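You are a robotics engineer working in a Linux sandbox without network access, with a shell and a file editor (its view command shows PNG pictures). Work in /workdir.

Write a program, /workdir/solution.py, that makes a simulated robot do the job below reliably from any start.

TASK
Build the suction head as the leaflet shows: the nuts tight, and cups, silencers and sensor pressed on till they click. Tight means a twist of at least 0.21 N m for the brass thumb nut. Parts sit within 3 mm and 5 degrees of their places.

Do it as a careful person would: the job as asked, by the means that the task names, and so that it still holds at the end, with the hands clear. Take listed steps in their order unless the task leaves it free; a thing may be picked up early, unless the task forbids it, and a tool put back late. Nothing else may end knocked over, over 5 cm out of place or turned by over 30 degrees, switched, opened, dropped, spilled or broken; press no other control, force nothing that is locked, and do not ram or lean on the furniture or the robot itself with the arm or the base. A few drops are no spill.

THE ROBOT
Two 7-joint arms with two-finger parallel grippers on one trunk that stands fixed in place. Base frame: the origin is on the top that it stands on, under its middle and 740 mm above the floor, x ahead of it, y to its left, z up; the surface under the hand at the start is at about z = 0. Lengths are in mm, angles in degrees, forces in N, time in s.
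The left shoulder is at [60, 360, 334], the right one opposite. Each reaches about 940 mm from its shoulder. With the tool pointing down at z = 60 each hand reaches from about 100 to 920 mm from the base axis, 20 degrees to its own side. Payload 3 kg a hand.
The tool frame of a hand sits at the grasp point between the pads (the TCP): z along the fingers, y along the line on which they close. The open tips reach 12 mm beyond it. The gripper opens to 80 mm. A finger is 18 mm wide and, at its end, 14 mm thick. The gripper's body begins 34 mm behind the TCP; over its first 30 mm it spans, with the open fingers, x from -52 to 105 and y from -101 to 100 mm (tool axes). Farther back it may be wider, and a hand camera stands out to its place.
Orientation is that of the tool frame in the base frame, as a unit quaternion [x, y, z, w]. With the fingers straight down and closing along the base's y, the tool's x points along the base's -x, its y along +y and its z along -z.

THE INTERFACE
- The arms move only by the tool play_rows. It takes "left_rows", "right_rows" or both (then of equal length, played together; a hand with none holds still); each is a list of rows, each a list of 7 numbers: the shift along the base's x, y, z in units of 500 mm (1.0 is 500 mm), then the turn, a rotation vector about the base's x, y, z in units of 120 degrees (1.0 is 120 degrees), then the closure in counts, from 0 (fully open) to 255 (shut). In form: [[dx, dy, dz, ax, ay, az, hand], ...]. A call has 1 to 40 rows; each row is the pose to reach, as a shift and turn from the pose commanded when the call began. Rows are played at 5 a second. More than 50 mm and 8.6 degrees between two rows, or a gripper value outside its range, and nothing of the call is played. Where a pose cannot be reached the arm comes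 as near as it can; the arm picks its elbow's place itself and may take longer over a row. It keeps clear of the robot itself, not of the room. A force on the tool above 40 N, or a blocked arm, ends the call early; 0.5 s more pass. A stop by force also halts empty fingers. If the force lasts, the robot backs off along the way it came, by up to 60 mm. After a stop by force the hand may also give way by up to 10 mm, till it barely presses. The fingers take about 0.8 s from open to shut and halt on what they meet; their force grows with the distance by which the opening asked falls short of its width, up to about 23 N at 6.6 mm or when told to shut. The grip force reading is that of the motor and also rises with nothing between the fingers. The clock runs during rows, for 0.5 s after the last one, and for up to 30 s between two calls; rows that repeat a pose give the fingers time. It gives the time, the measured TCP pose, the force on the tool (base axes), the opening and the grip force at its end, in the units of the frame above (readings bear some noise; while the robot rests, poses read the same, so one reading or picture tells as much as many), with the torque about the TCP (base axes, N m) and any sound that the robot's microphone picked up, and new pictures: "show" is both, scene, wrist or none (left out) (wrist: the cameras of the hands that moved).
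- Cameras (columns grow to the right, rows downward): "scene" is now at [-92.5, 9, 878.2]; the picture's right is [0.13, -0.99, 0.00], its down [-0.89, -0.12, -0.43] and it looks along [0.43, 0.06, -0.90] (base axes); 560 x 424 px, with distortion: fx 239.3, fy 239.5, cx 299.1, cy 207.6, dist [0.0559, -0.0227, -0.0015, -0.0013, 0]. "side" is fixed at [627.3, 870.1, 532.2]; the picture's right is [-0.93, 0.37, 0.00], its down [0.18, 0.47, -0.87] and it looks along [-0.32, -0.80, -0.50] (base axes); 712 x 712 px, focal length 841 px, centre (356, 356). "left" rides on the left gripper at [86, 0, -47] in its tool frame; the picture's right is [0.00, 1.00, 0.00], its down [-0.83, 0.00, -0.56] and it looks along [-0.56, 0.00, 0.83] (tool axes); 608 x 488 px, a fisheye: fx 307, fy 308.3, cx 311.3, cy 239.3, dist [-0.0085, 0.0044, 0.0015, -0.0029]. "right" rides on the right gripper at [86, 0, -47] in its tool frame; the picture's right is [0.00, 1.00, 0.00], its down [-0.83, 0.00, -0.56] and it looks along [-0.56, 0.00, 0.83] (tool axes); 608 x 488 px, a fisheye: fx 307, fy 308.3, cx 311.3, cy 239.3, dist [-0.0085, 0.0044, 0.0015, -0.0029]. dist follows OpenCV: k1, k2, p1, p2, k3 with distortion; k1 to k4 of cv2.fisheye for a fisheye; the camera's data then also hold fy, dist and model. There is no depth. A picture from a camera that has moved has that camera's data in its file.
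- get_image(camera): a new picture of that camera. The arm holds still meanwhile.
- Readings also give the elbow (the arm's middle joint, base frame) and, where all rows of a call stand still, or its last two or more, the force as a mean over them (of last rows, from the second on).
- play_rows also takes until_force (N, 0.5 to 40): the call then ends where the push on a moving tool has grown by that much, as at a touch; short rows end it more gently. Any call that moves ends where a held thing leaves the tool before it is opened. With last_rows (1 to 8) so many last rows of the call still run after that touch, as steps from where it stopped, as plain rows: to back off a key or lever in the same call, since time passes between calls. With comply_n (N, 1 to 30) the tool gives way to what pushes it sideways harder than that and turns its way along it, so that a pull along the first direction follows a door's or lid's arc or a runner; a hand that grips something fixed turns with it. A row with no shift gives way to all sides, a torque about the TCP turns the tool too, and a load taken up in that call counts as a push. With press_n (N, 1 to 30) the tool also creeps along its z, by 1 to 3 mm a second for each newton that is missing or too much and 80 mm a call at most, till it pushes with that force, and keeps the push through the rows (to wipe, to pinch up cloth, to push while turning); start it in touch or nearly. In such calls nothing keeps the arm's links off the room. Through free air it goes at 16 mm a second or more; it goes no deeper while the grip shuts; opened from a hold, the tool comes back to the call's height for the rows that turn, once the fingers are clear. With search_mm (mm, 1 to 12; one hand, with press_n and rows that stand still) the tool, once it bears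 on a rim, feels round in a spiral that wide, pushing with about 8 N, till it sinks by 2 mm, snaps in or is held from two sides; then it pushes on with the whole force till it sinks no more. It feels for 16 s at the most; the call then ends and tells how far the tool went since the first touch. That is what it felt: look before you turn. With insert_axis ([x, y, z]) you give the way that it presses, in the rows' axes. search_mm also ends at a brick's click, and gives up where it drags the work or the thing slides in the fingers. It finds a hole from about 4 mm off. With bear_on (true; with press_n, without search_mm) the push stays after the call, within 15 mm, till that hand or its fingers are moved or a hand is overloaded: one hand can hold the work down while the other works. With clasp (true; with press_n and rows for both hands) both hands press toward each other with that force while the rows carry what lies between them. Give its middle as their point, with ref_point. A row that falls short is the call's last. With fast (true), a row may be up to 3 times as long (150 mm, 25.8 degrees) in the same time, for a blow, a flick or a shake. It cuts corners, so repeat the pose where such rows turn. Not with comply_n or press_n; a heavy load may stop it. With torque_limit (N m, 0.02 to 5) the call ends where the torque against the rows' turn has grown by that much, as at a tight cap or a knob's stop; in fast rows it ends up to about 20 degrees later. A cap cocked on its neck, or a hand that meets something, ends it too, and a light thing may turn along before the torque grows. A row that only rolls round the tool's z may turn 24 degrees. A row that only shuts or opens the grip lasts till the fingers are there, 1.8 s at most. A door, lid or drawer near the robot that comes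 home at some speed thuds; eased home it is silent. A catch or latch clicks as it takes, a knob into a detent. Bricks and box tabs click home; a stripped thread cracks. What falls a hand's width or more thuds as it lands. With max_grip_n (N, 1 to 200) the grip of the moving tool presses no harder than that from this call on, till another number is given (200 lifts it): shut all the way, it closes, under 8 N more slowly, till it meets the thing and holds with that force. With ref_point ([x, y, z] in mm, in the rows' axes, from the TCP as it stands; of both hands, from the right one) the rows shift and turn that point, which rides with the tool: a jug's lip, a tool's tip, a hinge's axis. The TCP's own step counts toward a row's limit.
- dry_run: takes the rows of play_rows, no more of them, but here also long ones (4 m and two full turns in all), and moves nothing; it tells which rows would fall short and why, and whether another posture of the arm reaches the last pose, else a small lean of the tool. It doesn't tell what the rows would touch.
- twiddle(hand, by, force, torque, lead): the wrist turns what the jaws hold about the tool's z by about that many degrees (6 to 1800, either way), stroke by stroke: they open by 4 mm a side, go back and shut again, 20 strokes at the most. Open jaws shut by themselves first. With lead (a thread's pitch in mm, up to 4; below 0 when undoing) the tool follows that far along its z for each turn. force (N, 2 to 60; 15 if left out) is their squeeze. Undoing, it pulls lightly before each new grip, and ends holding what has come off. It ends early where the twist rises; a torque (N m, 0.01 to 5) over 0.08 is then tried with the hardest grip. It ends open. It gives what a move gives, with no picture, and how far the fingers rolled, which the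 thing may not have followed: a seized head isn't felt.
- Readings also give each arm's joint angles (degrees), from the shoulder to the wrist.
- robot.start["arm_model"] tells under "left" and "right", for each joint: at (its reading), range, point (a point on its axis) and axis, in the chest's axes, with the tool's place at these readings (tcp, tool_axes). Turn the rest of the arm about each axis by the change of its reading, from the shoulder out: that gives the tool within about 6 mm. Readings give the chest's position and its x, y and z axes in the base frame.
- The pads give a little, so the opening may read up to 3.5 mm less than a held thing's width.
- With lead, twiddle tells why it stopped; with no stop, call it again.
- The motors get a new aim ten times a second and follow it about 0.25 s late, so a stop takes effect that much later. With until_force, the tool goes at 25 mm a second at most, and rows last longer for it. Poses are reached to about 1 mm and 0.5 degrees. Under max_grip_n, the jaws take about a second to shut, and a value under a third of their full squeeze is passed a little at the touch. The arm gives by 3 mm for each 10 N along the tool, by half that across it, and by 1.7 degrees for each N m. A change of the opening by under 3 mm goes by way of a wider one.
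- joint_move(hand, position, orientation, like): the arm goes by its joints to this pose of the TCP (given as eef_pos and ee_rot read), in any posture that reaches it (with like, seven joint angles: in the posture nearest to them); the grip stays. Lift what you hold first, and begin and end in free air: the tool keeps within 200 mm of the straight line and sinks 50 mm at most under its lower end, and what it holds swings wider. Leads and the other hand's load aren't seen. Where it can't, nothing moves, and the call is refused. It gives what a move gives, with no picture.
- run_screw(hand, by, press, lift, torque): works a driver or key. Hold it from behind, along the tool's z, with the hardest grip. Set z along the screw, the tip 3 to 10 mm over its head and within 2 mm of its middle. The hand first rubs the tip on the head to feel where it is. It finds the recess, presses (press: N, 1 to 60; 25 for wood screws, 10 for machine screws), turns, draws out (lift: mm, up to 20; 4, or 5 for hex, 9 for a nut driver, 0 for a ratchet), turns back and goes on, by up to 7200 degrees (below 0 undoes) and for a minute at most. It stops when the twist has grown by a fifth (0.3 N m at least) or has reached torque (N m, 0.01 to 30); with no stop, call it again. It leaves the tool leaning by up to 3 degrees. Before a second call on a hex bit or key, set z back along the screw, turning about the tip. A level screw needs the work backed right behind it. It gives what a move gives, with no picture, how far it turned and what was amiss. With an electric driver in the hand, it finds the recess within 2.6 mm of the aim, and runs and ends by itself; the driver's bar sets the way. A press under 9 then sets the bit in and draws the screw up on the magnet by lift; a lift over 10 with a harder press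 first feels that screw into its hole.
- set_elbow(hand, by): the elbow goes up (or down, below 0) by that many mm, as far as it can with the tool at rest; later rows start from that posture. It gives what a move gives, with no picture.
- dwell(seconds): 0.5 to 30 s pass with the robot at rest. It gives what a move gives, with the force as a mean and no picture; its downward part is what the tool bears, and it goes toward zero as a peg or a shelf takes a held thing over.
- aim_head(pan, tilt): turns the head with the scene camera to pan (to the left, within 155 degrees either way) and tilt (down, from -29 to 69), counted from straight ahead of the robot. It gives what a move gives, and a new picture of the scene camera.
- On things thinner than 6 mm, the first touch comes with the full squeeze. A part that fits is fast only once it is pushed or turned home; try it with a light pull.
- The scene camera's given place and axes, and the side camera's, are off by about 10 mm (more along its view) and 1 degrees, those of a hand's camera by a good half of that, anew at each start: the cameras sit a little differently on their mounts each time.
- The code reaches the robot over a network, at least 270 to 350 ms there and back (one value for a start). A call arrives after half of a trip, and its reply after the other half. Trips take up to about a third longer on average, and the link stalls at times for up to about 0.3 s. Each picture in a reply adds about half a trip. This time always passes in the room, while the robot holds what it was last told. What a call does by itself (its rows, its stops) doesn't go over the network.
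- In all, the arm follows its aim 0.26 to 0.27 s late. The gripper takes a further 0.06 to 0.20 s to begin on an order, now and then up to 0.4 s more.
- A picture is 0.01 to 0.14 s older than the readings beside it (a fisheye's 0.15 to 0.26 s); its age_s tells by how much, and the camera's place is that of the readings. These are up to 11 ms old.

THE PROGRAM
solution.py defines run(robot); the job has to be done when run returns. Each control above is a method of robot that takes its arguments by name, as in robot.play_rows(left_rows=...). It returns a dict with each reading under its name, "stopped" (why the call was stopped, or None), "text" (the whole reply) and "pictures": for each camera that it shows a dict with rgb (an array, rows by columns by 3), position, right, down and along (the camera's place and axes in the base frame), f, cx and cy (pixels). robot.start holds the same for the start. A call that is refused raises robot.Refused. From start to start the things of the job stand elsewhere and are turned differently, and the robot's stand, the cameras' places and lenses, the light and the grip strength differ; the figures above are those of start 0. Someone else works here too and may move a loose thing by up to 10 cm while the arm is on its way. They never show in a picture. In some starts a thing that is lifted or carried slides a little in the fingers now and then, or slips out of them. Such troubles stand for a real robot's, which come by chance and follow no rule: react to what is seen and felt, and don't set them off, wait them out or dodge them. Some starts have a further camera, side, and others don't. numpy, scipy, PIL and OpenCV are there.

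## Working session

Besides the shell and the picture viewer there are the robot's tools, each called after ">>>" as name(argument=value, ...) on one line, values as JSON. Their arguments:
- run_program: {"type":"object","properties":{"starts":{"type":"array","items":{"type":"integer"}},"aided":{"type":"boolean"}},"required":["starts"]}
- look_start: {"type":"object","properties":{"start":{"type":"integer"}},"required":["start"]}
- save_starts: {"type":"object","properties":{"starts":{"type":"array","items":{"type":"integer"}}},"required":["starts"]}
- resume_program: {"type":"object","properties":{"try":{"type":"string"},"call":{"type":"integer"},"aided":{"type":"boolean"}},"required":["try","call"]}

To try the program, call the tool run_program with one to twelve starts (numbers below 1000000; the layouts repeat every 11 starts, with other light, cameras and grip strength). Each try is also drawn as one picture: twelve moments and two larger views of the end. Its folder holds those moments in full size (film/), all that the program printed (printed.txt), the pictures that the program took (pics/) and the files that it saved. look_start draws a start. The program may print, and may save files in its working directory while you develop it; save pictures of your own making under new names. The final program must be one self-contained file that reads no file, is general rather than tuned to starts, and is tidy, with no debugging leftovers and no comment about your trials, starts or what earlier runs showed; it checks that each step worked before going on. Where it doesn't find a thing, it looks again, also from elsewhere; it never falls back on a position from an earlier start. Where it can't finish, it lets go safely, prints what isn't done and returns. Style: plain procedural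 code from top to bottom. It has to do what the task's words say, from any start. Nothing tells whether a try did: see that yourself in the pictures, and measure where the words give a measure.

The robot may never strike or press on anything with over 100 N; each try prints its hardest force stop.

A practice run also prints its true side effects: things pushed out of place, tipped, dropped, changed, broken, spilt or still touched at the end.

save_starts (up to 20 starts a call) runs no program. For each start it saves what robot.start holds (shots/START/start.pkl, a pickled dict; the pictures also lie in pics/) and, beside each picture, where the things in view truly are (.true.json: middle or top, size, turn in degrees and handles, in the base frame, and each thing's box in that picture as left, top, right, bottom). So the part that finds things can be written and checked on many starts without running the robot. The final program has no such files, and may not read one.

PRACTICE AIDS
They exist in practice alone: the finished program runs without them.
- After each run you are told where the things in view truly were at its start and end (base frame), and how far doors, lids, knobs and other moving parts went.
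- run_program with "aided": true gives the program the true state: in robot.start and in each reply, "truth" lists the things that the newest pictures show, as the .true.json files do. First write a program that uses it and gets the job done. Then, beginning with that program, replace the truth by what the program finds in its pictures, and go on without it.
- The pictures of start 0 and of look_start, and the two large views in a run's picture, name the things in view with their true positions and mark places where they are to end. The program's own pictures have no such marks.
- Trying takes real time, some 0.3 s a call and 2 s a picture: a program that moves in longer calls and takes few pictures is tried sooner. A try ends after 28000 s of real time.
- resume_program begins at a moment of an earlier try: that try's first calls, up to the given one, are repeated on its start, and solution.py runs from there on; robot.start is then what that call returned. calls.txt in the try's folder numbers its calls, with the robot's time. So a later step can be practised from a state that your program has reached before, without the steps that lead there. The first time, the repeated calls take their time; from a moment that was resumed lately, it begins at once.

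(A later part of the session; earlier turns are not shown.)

```bash
cd /workdir; wc -l src/*; cat src/a_head.py src/b_see.py
```

```text
  171 src/a_head.py
  321 src/b_see.py
  153 src/c_find.py
  377 src/d_move.py
  186 src/e_plan.py
  318 src/f_do.py
 1526 total
"""Builds the suction head in the leaflet's order: cartridges, silencers, side plates, nuts, cups, sensor.

Lengths are in mm and angles in degrees. A frame is a 4 x 4 matrix. A pose of a hand is
[x, y, z, yaw, pitch]: the jaws close along a level line, and a pitch above 0 raises the camera's side.
A box is (frame, half sizes, radius of its upright edges).
"""
import itertools

import cv2
import numpy as np
from scipy.ndimage import gaussian_filter1d
from scipy.optimize import least_squares
from scipy.spatial.transform import Rotation

HANDS = ("left", "right")
SIDE = {"left": 1, "right": -1}

# The parts. Round ones are stacks of (bottom z, bottom radius, top z, top radius, has the part's colour).
SHAPES = {
    "cartridge": [(0, 6, 3.7, 7.8, 1), (3.7, 7.8, 40.8, 7.8, 1), (40.8, 7.8, 42, 7, 1)],
    "silencer": [(0, 12.6, 7, 12.6, 0), (7, 12.5, 30.6, 12.5, 1), (30.6, 12.5, 33, 9.8, 1)],
    "nut": [(0, 8, 6.5, 8, 1), (6.5, 13.3, 15.3, 13.3, 1)],
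    "cup": [(0, 10.4, 12.2, 10.4, 1), (12.2, 10.4, 18, 18, 1), (18, 18, 24, 11.8, 1), (24, 11.8, 32.4, 19.8, 1)],
    "sensor": [(0, 5.6, 15, 5.6, 0), (15, 10.1, 19, 10.1, 0), (19, 8.8, 36.8, 8.8, 0), (36.8, 8.8, 44.1, 8.8, 1)],
}
HEIGHT = {"cartridge": 42, "silencer": 33, "plate": 62, "nut": 16, "cup": 33, "sensor": 45}
TILT_WHEN_LYING = {"cartridge": 90, "silencer": 90, "nut": 90, "cup": 70, "sensor": 90}
# Weights of red, green and blue that make a thing stand out from what is around it.
COLOUR = {"cartridge": (1, -1, 0), "silencer": (0, 0.3, 0.7), "nut": (0.5, 0.5, -1), "cup": (-1, 0, 1),
          "sensor": (1, -0.5, -0.5), "plate": (0.3, 0.4, 0.3), "leaflet": (0.3, 0.4, 0.3)}

# The manifold, from the table below its middle, with x toward the black block.
NIPPLES = [(x, y) for x in (32, -32) for y in (0, 58, -58)]
STUDS = [(x, y) for y in (116, -116) for x in (32, -32)]
MANIFOLD_TOP = 58
# Where each part's foot ends, as (kind, x, y, z, yaw), in the leaflet's order.
SEATS = ([("cartridge", 88, y, 42, 0) for y in (30, -30)] + [("silencer", 88, y, 64.5, 0) for y in (30, -30)]
         + [("plate", 0, 128 * side, 58, 90 * side) for side in (1, -1)] + [("nut", x, y, 62, 0) for x, y in STUDS]
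         + [("cup", x, y, 65.5, 0) for x, y in NIPPLES] + [("sensor", -86, 0, 43, 0)])

CLICKS = ("silencer", "cup", "sensor")
# How far above its seat a part first meets the head.
ENTRY = {"cartridge": 22, "silencer": 20, "plate": 14, "nut": 10, "cup": 12, "sensor": 15}
# The length of a stud's thread, how far one stroke takes a nut down it, and the twist (N m) that is asked for.
THREAD, ADVANCE, TIGHT = 7.5, 0.267, 0.21
# How far above its seat a part is brought before it is lowered, and how far the side plate's wall lets the hand turn a nut.
HOVER, STROKE = 30, 80
# Heights of the TCP at a nut, with the gripper's body over the wall and beside it, and the opening that frees the nut.
OVER_WALL, BESIDE_WALL, NUT_OPENING = 88, 83.5, 35
# The point of a part that the pads take, and how far beyond the TCP they take it.
GRIP_POINT = {"cartridge": (0, 0, 35), "silencer": (0, 0, 24), "plate": (30, 0, 54), "nut": (0, 0, 11), "cup": (0, 0, 30),
              "sensor": (0, 0, 32)}
GRIP_DEPTH = {"cartridge": 2, "silencer": 0, "plate": 0, "nut": 9, "cup": -3, "sensor": 1}
# Scores of match: what a hidden piece of outline counts for, the least for a find, and beyond doubt.
UNSEEN, FOUND, SURE = 0.28, 0.38, 0.58

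CAMERA_ON_TOOL = np.array([[0, -0.8264, -0.563, 86], [1, 0, 0, 0], [0, -0.563, 0.8264, -47.5], [0, 0, 0, 1]])
CAMERA_LEAN = 34.3
FINGERTIPS = 12
SHOULDER = {"left": np.array([60, 360]), "right": np.array([60, -360])}
PARKED = {"left": (400, 590, 310, 20, 25), "right": (400, -590, 310, -20, 25)}
EASY_POSTURE = {"left": [-11, -8, -20, 127, -7, 84, -8], "right": [-16, -7, -15, 127, -7, 84, -9]}


# ---------------------------------------------------------------- geometry

def frame(place=(0, 0, 0), yaw=0.0, tilt=0.0):
    """The frame at a place that is turned about z by yaw, then about its own y by tilt."""
    c, s, ct, st = np.cos(np.radians(yaw)), np.sin(np.radians(yaw)), np.cos(np.radians(tilt)), np.sin(np.radians(tilt))
    return np.array([[c * ct, -s, c * st, place[0]], [s * ct, c, s * st, place[1]], [-st, 0, ct, place[2]], [0, 0, 0, 1.0]])


def tool_frame(pose):
    return frame(pose[:3], pose[3], 180 + pose[4])


def apply(matrix, points):
    return np.asarray(points) @ matrix[:3, :3].T + matrix[:3, 3]


def local(matrix, points):
    return (np.asarray(points) - matrix[:3, 3]) @ matrix[:3, :3]


def wrap(angle):
    return (angle + 180) % 360 - 180


def yaw_of(matrix):
    return np.degrees(np.arctan2(-matrix[0, 1], matrix[1, 1]))


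def tilt_of(matrix):
    return np.degrees(np.arctan2(-matrix[2, 0], matrix[2, 2]))


def length(vectors):
    return np.linalg.norm(vectors, axis=-1)


def box(parent, xs, ys, zs, radius=0.0):
    ends = np.array([xs, ys, zs], float)
    return parent @ frame(ends.mean(1)), np.abs(ends[:, 1] - ends[:, 0]) / 2, radius


def post(parent, x, y, radius, zs):
    return box(parent, (x - radius, x + radius), (y - radius, y + radius), zs, radius)


def distance_to(solid, points):
    """How far each point is outside a box; below 0 inside it."""
    matrix, half, radius = solid
    over = np.abs(local(matrix, points)) - half + (radius, radius, 0)
    x, y, z = over[..., 0], over[..., 1], over[..., 2]
    level = np.hypot(np.maximum(x, 0), np.maximum(y, 0)) + np.minimum(np.maximum(x, y), 0) - radius
    return np.hypot(np.maximum(level, 0), np.maximum(z, 0)) + np.minimum(np.maximum(level, z), 0)


def hidden(eye, points, boxes, grown=0.0):
    """Which points have a box between themselves and the eye."""
    result = np.zeros(points.shape[:-1], bool)
    for matrix, half, _ in boxes:
        start = local(matrix, eye)
        way = local(matrix, points) - start + 1e-9
        middle, spread = -start / way, np.abs((half + grown) / way)
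        enter, leave = (middle - spread).max(-1), (middle + spread).min(-1)
        result |= (enter < leave) & (enter < 1) & (leave > 0)
    return result


def manifold_boxes(base):
    return [box(base, (-60, 60), (-156, 156), (44, MANIFOLD_TOP)), box(base, (59, 106), (-52, 52), (40, 64)),
            box(base, (-104, -59), (-18, 18), (44, MANIFOLD_TOP)), post(base, 0, 0, 40, (0, 44)),
            box(base, (-60, 60), (-85, 85), (0, 6))]


def stand_boxes():
    """The robot's own mast and the feet of its arms."""
    base = frame()
    mast = [post(base, 0, 0, 50, (0, 45)), post(base, 0, 0, 25, (45, 90)), box(base, (-125, 85), (-27, 27), (88, 107)),
            post(frame((0, 0, 100), 0, -13), 0, 0, 28, (0, 900))]
    return mast + [solid for y in (360, -360) for solid in (box(base, (-60, 143), (y - 80, y + 80), (0, 400), 78),
                                                            box(base, (35, 100), (y - 98, y + 98), (0, 25), 20))]


def part_boxes(kind, matrix):
    if kind == "plate":
        return [box(matrix, (-32, 32), (-56, 56), (0, 4)), box(matrix, (28, 32), (-56, 56), (0, 62))]
    if kind == "leaflet":
        return [box(matrix @ frame(tilt=-60), (0, 305), (-212, 212), (-8, 0)), box(matrix, (0, 190), (-212, 212), (0, 5))]
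    return [post(matrix, 0, 0, max(piece[3] for piece in SHAPES[kind]), (0, HEIGHT[kind]))]


def gripper_boxes(tool, opening):
    fingers = [box(tool, (-wide, wide), (side * opening / 2, side * (opening / 2 + thick)), zs) for side in (1, -1)
               for wide, thick, zs in ((9, 14, (12, -6)), (10, 20, (-6, -18)), (10.5, 26, (-18, -34)))]
    return fingers + [box(tool, (-21, 21), (-101, 101), (-34, -50)), box(tool, (-31, 31), (-103, 103), (-50, -105))]


def resting_frame(kind, x, y, ground, yaw, tilt):
    """The frame of a part that rests on level ground with its middle above x, y."""
    up, across = np.cos(np.radians(tilt)), abs(np.sin(np.radians(tilt)))
    rims = [rim for piece in SHAPES[kind] for rim in (piece[0:2], piece[2:4])] if kind in SHAPES else [(0, 0)]
    middle = HEIGHT[kind] / 2
    return frame((x, y, ground + max((middle - z) * up + r * across for z, r in rims)), yaw, tilt) @ frame((0, 0, -middle))


def middle_of(part):
    return apply(part["frame"], (0, 0, HEIGHT[part["kind"]] / 2))


# ---------------------------------------------------------------- cameras

def camera_frame(tool, mount):
    """Where a hand's camera is, given the shift and turn by which it sits off on its mount."""
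    off = frame(mount[:3])
    off[:3, :3] = cv2.Rodrigues(np.radians(mount[3:6]))[0]
    return tool @ CAMERA_ON_TOOL @ off


def measured_tool(reply, hand):
    tool = frame(reply[hand + "_eef_pos"])
    tool[:3, :3] = Rotation.from_quat(reply[hand + "_ee_rot"]).as_matrix()
    return tool


def make_view(reply, hand, mount):
    tool = measured_tool(reply, hand)
    return dict(reply["pictures"][hand], hand=hand, tool=tool, camera=camera_frame(tool, mount),
                gripper=gripper_boxes(tool, reply[hand + "_opening"]))


def lens_gain(view, angle):
    k, square = view["dist"], angle * angle
    return 1 + square * (k[0] + square * (k[1] + square * (k[2] + square * k[3])))


def project(view, points):
    seen = local(view["camera"], points)
    aside = np.hypot(seen[..., 0], seen[..., 1]) + 1e-9
    angle = np.arctan2(aside, seen[..., 2])
    scale = angle * lens_gain(view, np.minimum(angle, 1.3)) / aside
    return np.stack([view["cx"] + view["f"] * scale * seen[..., 0], view["cy"] + view["fy"] * scale * seen[..., 1]], -1)


def on_level(view, pixels, z):
    """Where the pixels' rays meet the level z; far away for rays that do not."""
    flat = (np.asarray(pixels, float) - (view["cx"], view["cy"])) / (view["f"], view["fy"])
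    bent = length(flat)[..., None] + 1e-9
    angle = bent / lens_gain(view, bent / lens_gain(view, bent))
    rays = np.concatenate([flat * np.sin(angle) / bent, np.cos(angle)], -1) @ view["camera"][:3, :3].T
    eye = view["camera"][:3, 3]
    return eye + rays * (z - eye[2]) / np.minimum(rays[..., 2:], -1e-3)


def in_sight(view, points, blockers):
    rows, columns = view["rgb"].shape[:2]
    off = np.abs(project(view, points) - (columns / 2, rows / 2))
    inside = (off[..., 0] < columns / 2 - 5) & (off[..., 1] < rows / 2 - 5) & (length(off) < 0.51 * columns)
    return inside & ~hidden(view["camera"][:3, 3], points, blockers + view["gripper"], 0.5)


def sample(image, pixels):
    return cv2.remap(image, pixels.astype(np.float32), None, cv2.INTER_LINEAR, borderMode=cv2.BORDER_REPLICATE)


def colour_mask(view, kind):
    """The pixels that have the colour of a kind of thing, once the picture's colour cast is taken out."""
    image = cv2.GaussianBlur(view["rgb"], (0, 0), 0.8).astype(np.float32) + 4
    some = image[::8, ::8].reshape(-1, 3)
    some = some[(some.min(1) > 25) & (some.max(1) < 240)]
    red, green, blue = cv2.split(image / np.median(some / some.mean(1, keepdims=True), axis=0))
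    if kind == "cup":
        mask = (blue > 1.7 * red) & (blue > 1.3 * green) & (blue > red + 25)
    elif kind == "cartridge":
        mask = (red > 1.8 * green) & (red > green + 18) & (green - blue < 0.18 * (red - blue))
    elif kind == "sensor":
        mask = (red > 2 * blue) & (red > blue + 45) & (np.abs((green - blue) / np.maximum(red - blue, 1) - 0.39) < 0.19)
    elif kind == "nut":
        mask = (green > 1.6 * blue) & (red > blue + 20) & (green - blue > 0.55 * (red - blue))
    elif kind == "wood":
        mask = (red > 1.3 * blue) & (red > blue + 15) & (green - blue > 0.4 * (red - blue))
    else:
        grey = np.minimum(np.minimum(red, green), blue)
        width = int(view["f"] * 45 / max(view["camera"][2, 3] - 30, 60))
        around = cv2.morphologyEx(grey, cv2.MORPH_OPEN, np.ones((width, width)))
        mask = (grey > 1.3 * around + 20) & (grey > 0.8 * np.maximum(red, blue))
        mask = cv2.morphologyEx(mask.astype(np.uint8), cv2.MORPH_OPEN, np.ones((width // 5 | 1, width // 5 | 1)))
    return cv2.morphologyEx(mask.astype(np.uint8), cv2.MORPH_CLOSE, np.ones((3, 3)))


def blobs(view, kind, z, smallest, largest):
    """The middles, on the level z, of the patches of a colour whose areas (square mm) lie between two sizes."""
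    _, _, stats, middles = cv2.connectedComponentsWithStats(colour_mask(view, kind))
    places = on_level(view, middles[1:], z)
    areas = stats[1:, cv2.CC_STAT_AREA] * (length(places - view["camera"][:3, 3]) / view["f"]) ** 2
    return places[(areas > smallest) & (areas < largest) & (stats[1:, cv2.CC_STAT_AREA] > 15)]


# ---------------------------------------------------------------- outlines and edges

def along_edges(corners, spacing, closed=True):
    """Evenly spread points on the lines from corner to corner, and the lines' directions there."""
    corners = np.array(corners, float)
    sides = np.diff(np.vstack([corners, corners[:1]]) if closed else corners, axis=0)
    lengths = length(sides) + 1e-9
    marks = np.r_[0, np.cumsum(lengths)]
    at = np.arange(spacing / 2, marks[-1], spacing)
    side = np.searchsorted(marks, at) - 1
    directions = sides[side] / lengths[side, None]
    return corners[side] + directions * (at - marks[side])[:, None], directions


def ring(x, y, z, radius, corners=24):
    angles = np.arange(corners) * 2 * np.pi / corners
    return np.stack([x + radius * np.cos(angles), y + radius * np.sin(angles), np.full(corners, float(z))], -1)


def rectangle(xs, ys, z):
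    return [(xs[0], ys[0], z), (xs[0], ys[1], z), (xs[1], ys[1], z), (xs[1], ys[0], z)]


def stack_outline(pieces, eye, corners=24):
    """The edges of a stack of round pieces as the eye sees them: points, directions and signs.

    The sign is 1 where the colour ends on the way out of a piece, -1 where it begins and 0 at other edges.
    """
    rims = [np.vstack([ring(0, 0, z0, r0, corners), ring(0, 0, z1, r1, corners)]) for z0, r0, z1, r1, _ in pieces]
    sight = np.vstack(rims).mean(0) - eye
    axes = frame(eye, np.degrees(np.arctan2(sight[1], sight[0])), np.degrees(np.arccos(sight[2] / length(sight))))

    def flat(points):
        seen = local(axes, points)
        return seen[:, :2] / seen[:, 2:] * length(sight)

    hulls = [rim[cv2.convexHull(flat(rim).astype(np.float32), returnPoints=False)[:, 0]] for rim in rims]
    points, directions = map(np.vstack, zip(*[along_edges(hull, 2.0) for hull in hulls]))
    spots = flat(points)
    outward = (flat(points + 0.1 * directions) - spots)[:, ::-1] * (1, -1)
    outward *= 0.2 / (length(outward)[:, None] + 1e-9)
    probes = np.vstack([spots - outward, spots + outward])
    shows = np.full(len(probes), -1)
    for index in np.argsort([-abs((piece[0] + piece[2]) / 2 - eye[2]) for piece in pieces]):
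        hull = flat(hulls[index])
        normals = (np.roll(hull, -1, 0) - hull)[:, ::-1] * (1, -1)
        shows[(probes @ normals.T < (hull * normals).sum(1)).all(1)] = pieces[index][4]
    inner, outer = shows.reshape(2, -1)
    edge = inner != outer
    return points[edge], directions[edge], ((inner == 1) * 1 - (outer == 1))[edge]


def plate_edges():
    lines = [along_edges([(28, 56, z), (-32, 56, z), (-32, -56, z), (28, -56, z)], 8, False) for z in (0, 4)]
    lines += [along_edges(ring(-12, y, 4, 4.85), 3) for y in (32, -32)]
    for x in (28, 32):
        lines.append(along_edges([(x, 56, 4), (x, 56, 62), (x, -56, 62), (x, -56, 4)], 5, False))
        lines += [along_edges([(x, y - 5, 16), (x, y - 5, 50), (x, y + 5, 50), (x, y + 5, 16)], 7) for y in (-39, -13, 13, 39)]
    lines.append(along_edges([(32, 56, 0), (32, -56, 0)], 8, False))
    return map(np.vstack, zip(*lines))


PLATE_POINTS, PLATE_DIRECTIONS = plate_edges()


def outline(kind, eye):
    """The edges that a thing shows to an eye, all in the thing's own frame."""
    if kind == "plate":
        seen = ~hidden(eye, PLATE_POINTS, part_boxes(kind, frame()), -0.3)
        return PLATE_POINTS[seen], PLATE_DIRECTIONS[seen], np.zeros(seen.sum())
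    if kind == "leaflet":
        points, directions = along_edges(apply(frame(tilt=-60), rectangle((0, 302), (-211, 211), 0)), 12)
        return points, directions, np.ones(len(points))
    return stack_outline(SHAPES[kind], eye)


def edge_responses(view, points, directions, signs, colour, reach):
    """How much the picture looks like an edge at 41 steps across each edge point, to reach pixels either way."""
    pixels = project(view, points)
    along = project(view, points + 0.1 * directions) - pixels
    along /= length(along)[:, None] + 1e-9
    across = along[:, ::-1] * (1, -1)
    line = pixels[:, None] + across[:, None] * np.linspace(-reach, reach, 41)[:, None]
    shades = sum(sample(view["rgb"], line + shift * along[:, None]).astype(np.float32) for shift in (-1, 0, 1)) / 3
    falls = -6.3 * gaussian_filter1d(np.sqrt(shades + 10), 2.5, axis=1, order=1, mode="nearest")
    steps = np.where(signs[:, None] == 0, np.abs(falls).mean(2), signs[:, None] * (falls @ colour))
    return pixels, across, np.maximum(steps, 0) / (np.abs(steps).max(1, keepdims=True) + 0.6)


NUDGES = np.array(list(itertools.product(np.linspace(-1, 1, 9), repeat=3)))


def match(kind, views, blockers, frame_of, numbers, spans, rounds):
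    """Changes the three numbers of frame_of, first by up to spans, till the thing's outline lies on edges.

    Returns the numbers, and how well the views bear the outline out, from 0 to 1.
    """
    numbers, spans, score = np.array(numbers, float), np.array(spans, float), 0.0
    for _ in range(rounds):
        matrix = frame_of(numbers)
        nudged = [frame_of(numbers + step) for step in np.diag(spans) / 10]
        total, count = np.zeros(len(NUDGES)), 0.0
        for view in views:
            points, directions, signs = outline(kind, local(matrix, view["camera"][:3, 3]))
            seen = in_sight(view, apply(matrix, points), blockers)
            weights = np.where((signs == 0) & signs.any(), 0.4, 1.0)
            total, count = total + UNSEEN * weights[~seen].sum() / 2, count + weights.sum() - weights[~seen].sum() / 2
            if not seen.any():
                continue
            points, directions, signs = points[seen], directions[seen] @ matrix[:3, :3].T, signs[seen]
            shifts = 10 * (project(view, np.array([apply(m, points) for m in nudged])) - project(view, apply(matrix, points)))
            reach = max(5.0, 1.2 * length(length(shifts).T).max())
            _, across, responses = edge_responses(view, apply(matrix, points), directions, signs, COLOUR[kind], reach)
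            steps = np.clip(np.rint(20 + NUDGES @ (shifts * across).sum(2) * 20 / reach), 0, 40).astype(int)
            total += responses[np.arange(len(points)), steps] @ weights[seen]
        scores = total / (count + 1)
        best = np.argmax(scores - 0.004 * length(NUDGES) ** 2)
        numbers, spans, score = numbers + NUDGES[best] * spans, spans * 0.4, scores[best]
    return numbers, score


# ---------------------------------------------------------------- the manifold and the other fixed things

def guess_manifold(views):
    """The manifold's x, y and yaw from its grid of six brass nipples, or None."""
    best, found = 3.6, None
    for view in views:
        spots = blobs(view, "nut", MANIFOLD_TOP + 7, 60, 700)[:, :2]
        for first, last in itertools.permutations(spots, 2):
            if abs(length(last - first) - 116) < 10:
                yaw = np.degrees(np.arctan2(first[0] - last[0], last[1] - first[1]))
                base = frame((*(first + last) / 2, 0), yaw) @ frame((32, 0, 0))
                grid = apply(base, [(x, y, 0) for x, y in NIPPLES])[:, :2]
                score = np.maximum(0, 1 - length(grid[:, None] - spots).min(1) / 12).sum()
                if score > best:
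                    best, found = score, np.array([base[0, 3], base[1, 3], (yaw + 90) % 180 - 90])
    return found


def manifold_edges(view, base, reach):
    """Pairs points on the manifold's rim and on its nipples' hexagons with the nearest edges in a picture."""
    eye = local(base, view["camera"][:3, 3])
    hexagons = [stack_outline([(MANIFOLD_TOP, 9.4, MANIFOLD_TOP + 7, 9.4, 1)], eye - (x, y, 0), 6) for x, y in NIPPLES]
    brass = (np.vstack([hexagon[0] + (x, y, 0) for hexagon, (x, y) in zip(hexagons, NIPPLES)]),
             np.vstack([hexagon[1] for hexagon in hexagons]))
    rim = along_edges(rectangle((-59, 59), (-156, 156), MANIFOLD_TOP), 5)
    pairs = []
    for (points, directions), kind in ((brass, "nut"), (rim, "plate")):
        pixels, across, responses = edge_responses(view, apply(base, points), directions @ base[:3, :3].T,
                                                   np.ones(len(points)), COLOUR[kind], reach)
        steps = (responses * np.exp(-0.5 * np.linspace(-1, 1, 41) ** 2)).argmax(1)
        good = in_sight(view, apply(base, points), []) & (responses.max(1) > 0.55)
        found = pixels + across * ((steps - 20) * reach / 20)[:, None]
        pairs.append(np.c_[points, found, across, np.full(len(points), kind == "nut")][good])
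    return np.vstack(pairs)


def calibrate(views, guess):
    """Fits the manifold's place and both cameras' mounts together. Returns them and the misfit in pixels."""
    def unpack(numbers):
        mounts = {"left": numbers[3:9], "right": numbers[9:15]}
        return (frame((numbers[0], numbers[1], 0), numbers[2]), mounts,
                [dict(view, camera=camera_frame(view["tool"], mounts[view["hand"]])) for view in views])

    def unlikely(numbers):
        return numbers[3:] / np.r_[np.tile([12, 12, 18, 1.2, 1.2, 1.2], 2), 1, 1]

    def nipple_misfit(numbers):
        base, _, aimed = unpack(numbers)
        nipples = apply(base, [(x, y, MANIFOLD_TOP + 7) for x, y in NIPPLES])
        gaps = [project(view, nipples)[:, None] - pixels for view, pixels in zip(aimed, brass) if len(pixels)]
        return np.concatenate([gap[np.arange(6), length(gap).argmin(1)].ravel() for gap in gaps] + [unlikely(numbers)])

    def edge_misfit(numbers):
        base, _, aimed = unpack(numbers)
        gaps = [((project(view, apply(base, pair[:, :3])) - pair[:, 3:5]) * pair[:, 5:7]).sum(1)
                + np.where(pair[:, 7], numbers[15], numbers[16]) for view, pair in zip(aimed, pairs)]
        return np.concatenate(gaps + [unlikely(numbers)])

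    brass = [project(view, blobs(view, "nut", MANIFOLD_TOP + 7, 60, 700)) for view in views]
    fit = least_squares(nipple_misfit, np.r_[guess, np.zeros(14)], loss="cauchy", f_scale=5, max_nfev=30)
    for reach in (10, 6, 5):
        base, _, aimed = unpack(fit.x)
        pairs = [manifold_edges(view, base, reach) for view in aimed]
        fit = least_squares(edge_misfit, fit.x, loss="cauchy", f_scale=reach / 8, max_nfev=15)
    base, mounts, aimed = unpack(fit.x)
    base = max((base, base @ frame(yaw=180)), key=lambda turned: sum(tab_support(view, turned) for view in aimed))
    return base, mounts, np.median(np.abs(fit.fun))


def tab_support(view, base):
    """How clearly a picture shows the sensor's tab where this frame of the manifold would have it."""
    points, directions = along_edges(apply(base, rectangle((-104, -62), (-18, 18), MANIFOLD_TOP)), 4)
    responses = edge_responses(view, points, directions, np.ones(len(points)), COLOUR["plate"], 12)[2]
    return responses[:, 20] @ in_sight(view, points, [])


def find_leaflet(views, base):
    """The leaflet's stand behind the manifold, as boxes to keep clear of."""
    def frame_of(numbers):
        return base @ frame((numbers[0], numbers[1], 2), numbers[2])

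    blockers = manifold_boxes(base)
    trials = [match("leaflet", views[:6], blockers, frame_of, (x, 0, yaw), (40, 60, 8), 3)
              for x in (150, 210, 270) for yaw in (-15, 0, 15)]
    numbers, score = match("leaflet", views, blockers, frame_of, max(trials, key=lambda trial: trial[1])[0], (10, 20, 3), 2)
    return part_boxes("leaflet", frame_of(numbers)) if score > 0.25 else [box(base, (170, 420), (-300, 300), (0, 270))]


def table_grid(middle, half, step):
    """Points on the table in front of the robot that lie in a square."""
    xs = np.arange(max(middle[0] - half, -40), min(middle[0] + half, 780), step)
    return np.stack(np.meshgrid(xs, np.arange(middle[1] - half, middle[1] + half, step), [0.0], indexing="ij"), -1)[:, :, 0]


def find_boards(views, base, blockers):
    """The wooden boards that lie on the table, as boxes."""
    grid = table_grid(base[:2, 3], 640, 4) + (0, 0, 10)
    wood, seen = 0.0, 1e-9
    for view in views:
        weight = in_sight(view, grid, blockers) / length(grid - view["camera"][:3, 3]) ** 2
        wood, seen = wood + weight * sample(colour_mask(view, "wood"), project(view, grid)), seen + weight
    mask = cv2.morphologyEx((wood / (seen + 1e-6) > 0.5).astype(np.uint8), cv2.MORPH_CLOSE, np.ones((7, 7)))
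    count, labels = cv2.connectedComponents(cv2.morphologyEx(mask, cv2.MORPH_OPEN, np.ones((7, 7))))
    boards = []
    for label in range(1, count):
        (x, y), (long, wide), yaw = cv2.minAreaRect(grid[labels == label][:, :2].astype(np.float32))
        if max(long, wide) > 70:
            thick = 8 if min(long, wide) > 70 else 14
            boards.append(box(frame((x, y, 0), yaw), (-long / 2 - 2, long / 2 + 2), (-wide / 2 - 2, wide / 2 + 2), (0, thick)))
    return boards
```

```bash
cd /workdir; cat src/c_find.py
```

```text
# ---------------------------------------------------------------- finding the parts

def best_views(views, place, blockers, count):
    """The nearest views that have something around a place in sight."""
    around = np.asarray(place) + np.vstack([ring(0, 0, -6, 12, 4), ring(0, 0, 10, 12, 4)])
    worth = [in_sight(view, around, blockers).mean() / length(view["camera"][:3, 3] - place) for view in views]
    return [views[index] for index in np.argsort(worth)[::-1][:count] if worth[index] > 0]


def ground_at(job, x, y, on_head=False):
    """The height of what a part would rest on: the table, a board, or the head that is being built."""
    floors = job["boards"]
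    if on_head:
        floors = manifold_boxes(job["base"]) + [part_boxes("plate", seat["frame"])[0] for seat in job["filled"] if seat["kind"] == "plate"]
    return max([0] + [floor[0][2, 3] + floor[1][2] for floor in floors if distance_to(floor, (x, y, floor[0][2, 3])) < 0])


def fit_part(kind, views, blockers, start, ground, tilt, spans, rounds):
    def frame_of(numbers):
        return resting_frame(kind, numbers[0], numbers[1], ground, numbers[2], tilt)

    numbers, score = match(kind, views, blockers, frame_of, start, spans, rounds)
    return {"kind": kind, "frame": frame_of(numbers), "numbers": numbers, "ground": ground, "tilt": tilt, "score": score}


def refit(part, views, blockers, span, rounds):
    turn = span if part["kind"] == "plate" else 3 * span * (part["tilt"] % 180 > 0)
    return fit_part(part["kind"], views, blockers, part["numbers"], part["ground"], part["tilt"], (span, span, turn), rounds)


def fit_round_part(kind, views, blockers, place, ground):
    """The standing, upturned or lying part that best explains the views around a place."""
    x, y = place[:2]
    standing = fit_part(kind, views, blockers, (x, y, 0), ground, 0, (10, 10, 0), 3)
    back = 19 * (kind == "sensor")
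    trials = [fit_part(kind, views[:3], blockers, (x, y, 0), ground, 180, (10, 10, 0), 2)]
    for yaw in range(0, 360, 60):
        start = (*apply(frame((x, y, 0), yaw), (-back, 0, 0))[:2], yaw)
        trials.append(fit_part(kind, views[:3], blockers, start, ground, TILT_WHEN_LYING[kind], (12, 12, 35), 2))
    trials = [refit(trial, views, blockers, 4, 2) for trial in sorted(trials, key=lambda trial: -trial["score"])[:2]]
    return max([standing] + trials, key=lambda trial: trial["score"] + 0.04 * (trial["tilt"] == 0))


def round_candidates(job, kind, views, blockers, middle, reach, lift):
    """Fits a part wherever the views show a patch of its colour and size."""
    level = lift + {"cartridge": 22, "silencer": 22, "nut": 12, "cup": 24, "sensor": 40}[kind]
    largest = {"cartridge": 900, "silencer": 1200, "nut": 900, "cup": 2800, "sensor": 550}[kind]
    spots = []
    for view in views:
        places = blobs(view, kind, level, largest / 10, largest)
        places = places[(np.abs(places[:, :2] - middle).max(1) < reach) & (places[:, 0] > -50) & (places[:, 0] < 800)]
        places = places[~hidden(view["camera"][:3, 3], places, blockers + view["gripper"], -3)]
        spots += [(*place, (view["camera"][2, 3] - level) / length(place - view["camera"][:3, 3]) ** 2) for place in places]
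    spots, found = np.reshape(spots, (-1, 4)), []
    while len(spots) and len(found) < 12:
        near = length(spots[:, None, :2] - spots[:, :2]) < 16
        group = near[np.argmax(near @ spots[:, 3])]
        place = np.average(spots[group, :3], axis=0, weights=spots[group, 3] ** 2)
        spots = spots[~group]
        chosen = best_views(views, place, blockers, 5)
        known = any(length(middle_of(part)[:2] - place[:2]) < 25 and part["score"] > SURE for part in found)
        ground = ground_at(job, place[0], place[1], lift > 0)
        if not known and ground >= lift and all(distance_to(solid, place) > 4 for solid in blockers + job["fittings"]):
            found.append(fit_round_part(kind, chosen, blockers, place, ground))
    return found


def plate_candidates(job, views, blockers, middle, reach):
    """Fits a side plate wherever the views agree on level and upright edges that lie as a plate's do."""
    step, border = 2.5, 30
    grid = table_grid(middle, reach, step)
    normals = np.radians(np.arange(12) * 15)
    level_edges, upright_edges = {}, 0
    for z in (3, 22, 33, 44, 62):
        points, edges, seen = grid + (0, 0, z), 0, 0.3
        for view in views:
            sight = points - view["camera"][:3, 3]
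            shades = cv2.GaussianBlur(np.sqrt(sample(view["rgb"], project(view, points)).mean(2, dtype=np.float32) + 10), (0, 0), 0.6)
            slope = cv2.Sobel(shades, -1, 0, 1) + 1j * cv2.Sobel(shades, -1, 1, 0)
            doubled = slope ** 2 / (np.abs(slope) ** 2 + 4)
            weight = cv2.resize(in_sight(view, points[1::3, 1::3], blockers).astype(np.float32), shades.shape[::-1])
            weight = (weight > 0.9) * np.minimum(400 / length(sight), 1) ** 3
            if z not in (3, 62):
                outward = sight[..., 0] + 1j * sight[..., 1]
                doubled = -(doubled * np.exp(-2j * np.angle(outward))).real
                weight = weight * np.abs(outward) / length(sight)
            edges, seen = edges + weight * doubled, seen + weight
        if z in (3, 62):
            level_edges[z] = [np.pad(np.maximum((edges / seen * np.exp(-2j * normal)).real, 0).astype(np.float32), border)
                              for normal in normals]
        else:
            upright_edges = upright_edges + np.pad(np.maximum(edges / seen, 0).astype(np.float32), border) / 3
    marks = ([(30, y, 62, 0) for y in range(-50, 51, 10)] + [(-32, y, 3, 0) for y in range(-48, 49, 16)]
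             + [(x, y, 3, 90) for x in (-25, -10, 5, 20) for y in (56, -56)]
             + [(30, side * y, 33, 0) for y in (8, 18, 34, 44, 56) for side in (1, -1)])
    best, best_yaw = np.zeros(grid.shape[:2], np.float32), np.zeros(grid.shape[:2])
    for yaw in range(0, 360, 4):
        score = 0
        for x, y, z, normal in marks:
            row, column = np.rint(apply(frame(yaw=yaw), (x, y, 0))[:2] / step).astype(int) + border
            edges = level_edges[z][round((yaw + normal) / 15) % 12] if z in level_edges else upright_edges
            score = score + edges[row:row + best.shape[0], column:column + best.shape[1]]
        best_yaw[score > best] = yaw
        best = np.maximum(best, score)
    found = []
    for _ in range(8):
        peak = np.unravel_index(best.argmax(), best.shape)
        best[length(grid - grid[peak]) < 30] = 0
        chosen = best_views(views, apply(frame(grid[peak], best_yaw[peak]), (30, 0, 50)), blockers, 8)
        for turned in (frame(), frame((60, 0, 0), 180)):
            matrix = frame(grid[peak], best_yaw[peak]) @ turned
            ground = ground_at(job, matrix[0, 3], matrix[1, 3])
            found.append(fit_part("plate", chosen, blockers, (*matrix[:2, 3], yaw_of(matrix)), ground, 0, (6, 6, 4), 3))
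    return found


def still_needed(job, kind):
    return sum(seat["kind"] == kind for seat in job["seats"])


def sight_blockers(job):
    return job["fixed"] + [solid for seat in job["filled"] for solid in part_boxes(seat["kind"], seat["frame"])]


def grip_point(part):
    return apply(part["frame"], GRIP_POINT[part["kind"]])


def least_score(part):
    return FOUND - 0.05 * (part["kind"] == "plate") + 0.05 * (part["tilt"] != 0) + 0.05 * (part["ground"] >= MANIFOLD_TOP)


def add_parts(job, kind, views, middle, reach, lift=0):
    """Adds what the views show of a kind, near a place, to the known loose parts."""
    blockers = sight_blockers(job)
    if kind == "plate":
        found = [] if lift else plate_candidates(job, views, blockers, middle, reach)
    else:
        found = round_candidates(job, kind, views, blockers, middle, reach, lift)
    for part in sorted(found, key=lambda part: -part["score"]):
        known = [other for other in job["parts"] if other["kind"] == kind]
        apart = all(length(grip_point(part) - grip_point(other)) > 15 and length(middle_of(part) - middle_of(other)) > 15
                    for other in known)
        free = all(distance_to(solid, grip_point(part) if kind == "plate" else middle_of(part)) > (0 if kind == "plate" else 5)
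                   for solid in blockers)
        if part["score"] > least_score(part) and apart and free and len(known) < still_needed(job, kind):
            job["parts"].append(part)


def missing_kinds(job):
    return [kind for kind in HEIGHT if sum(part["kind"] == kind for part in job["parts"]) < still_needed(job, kind)]
```

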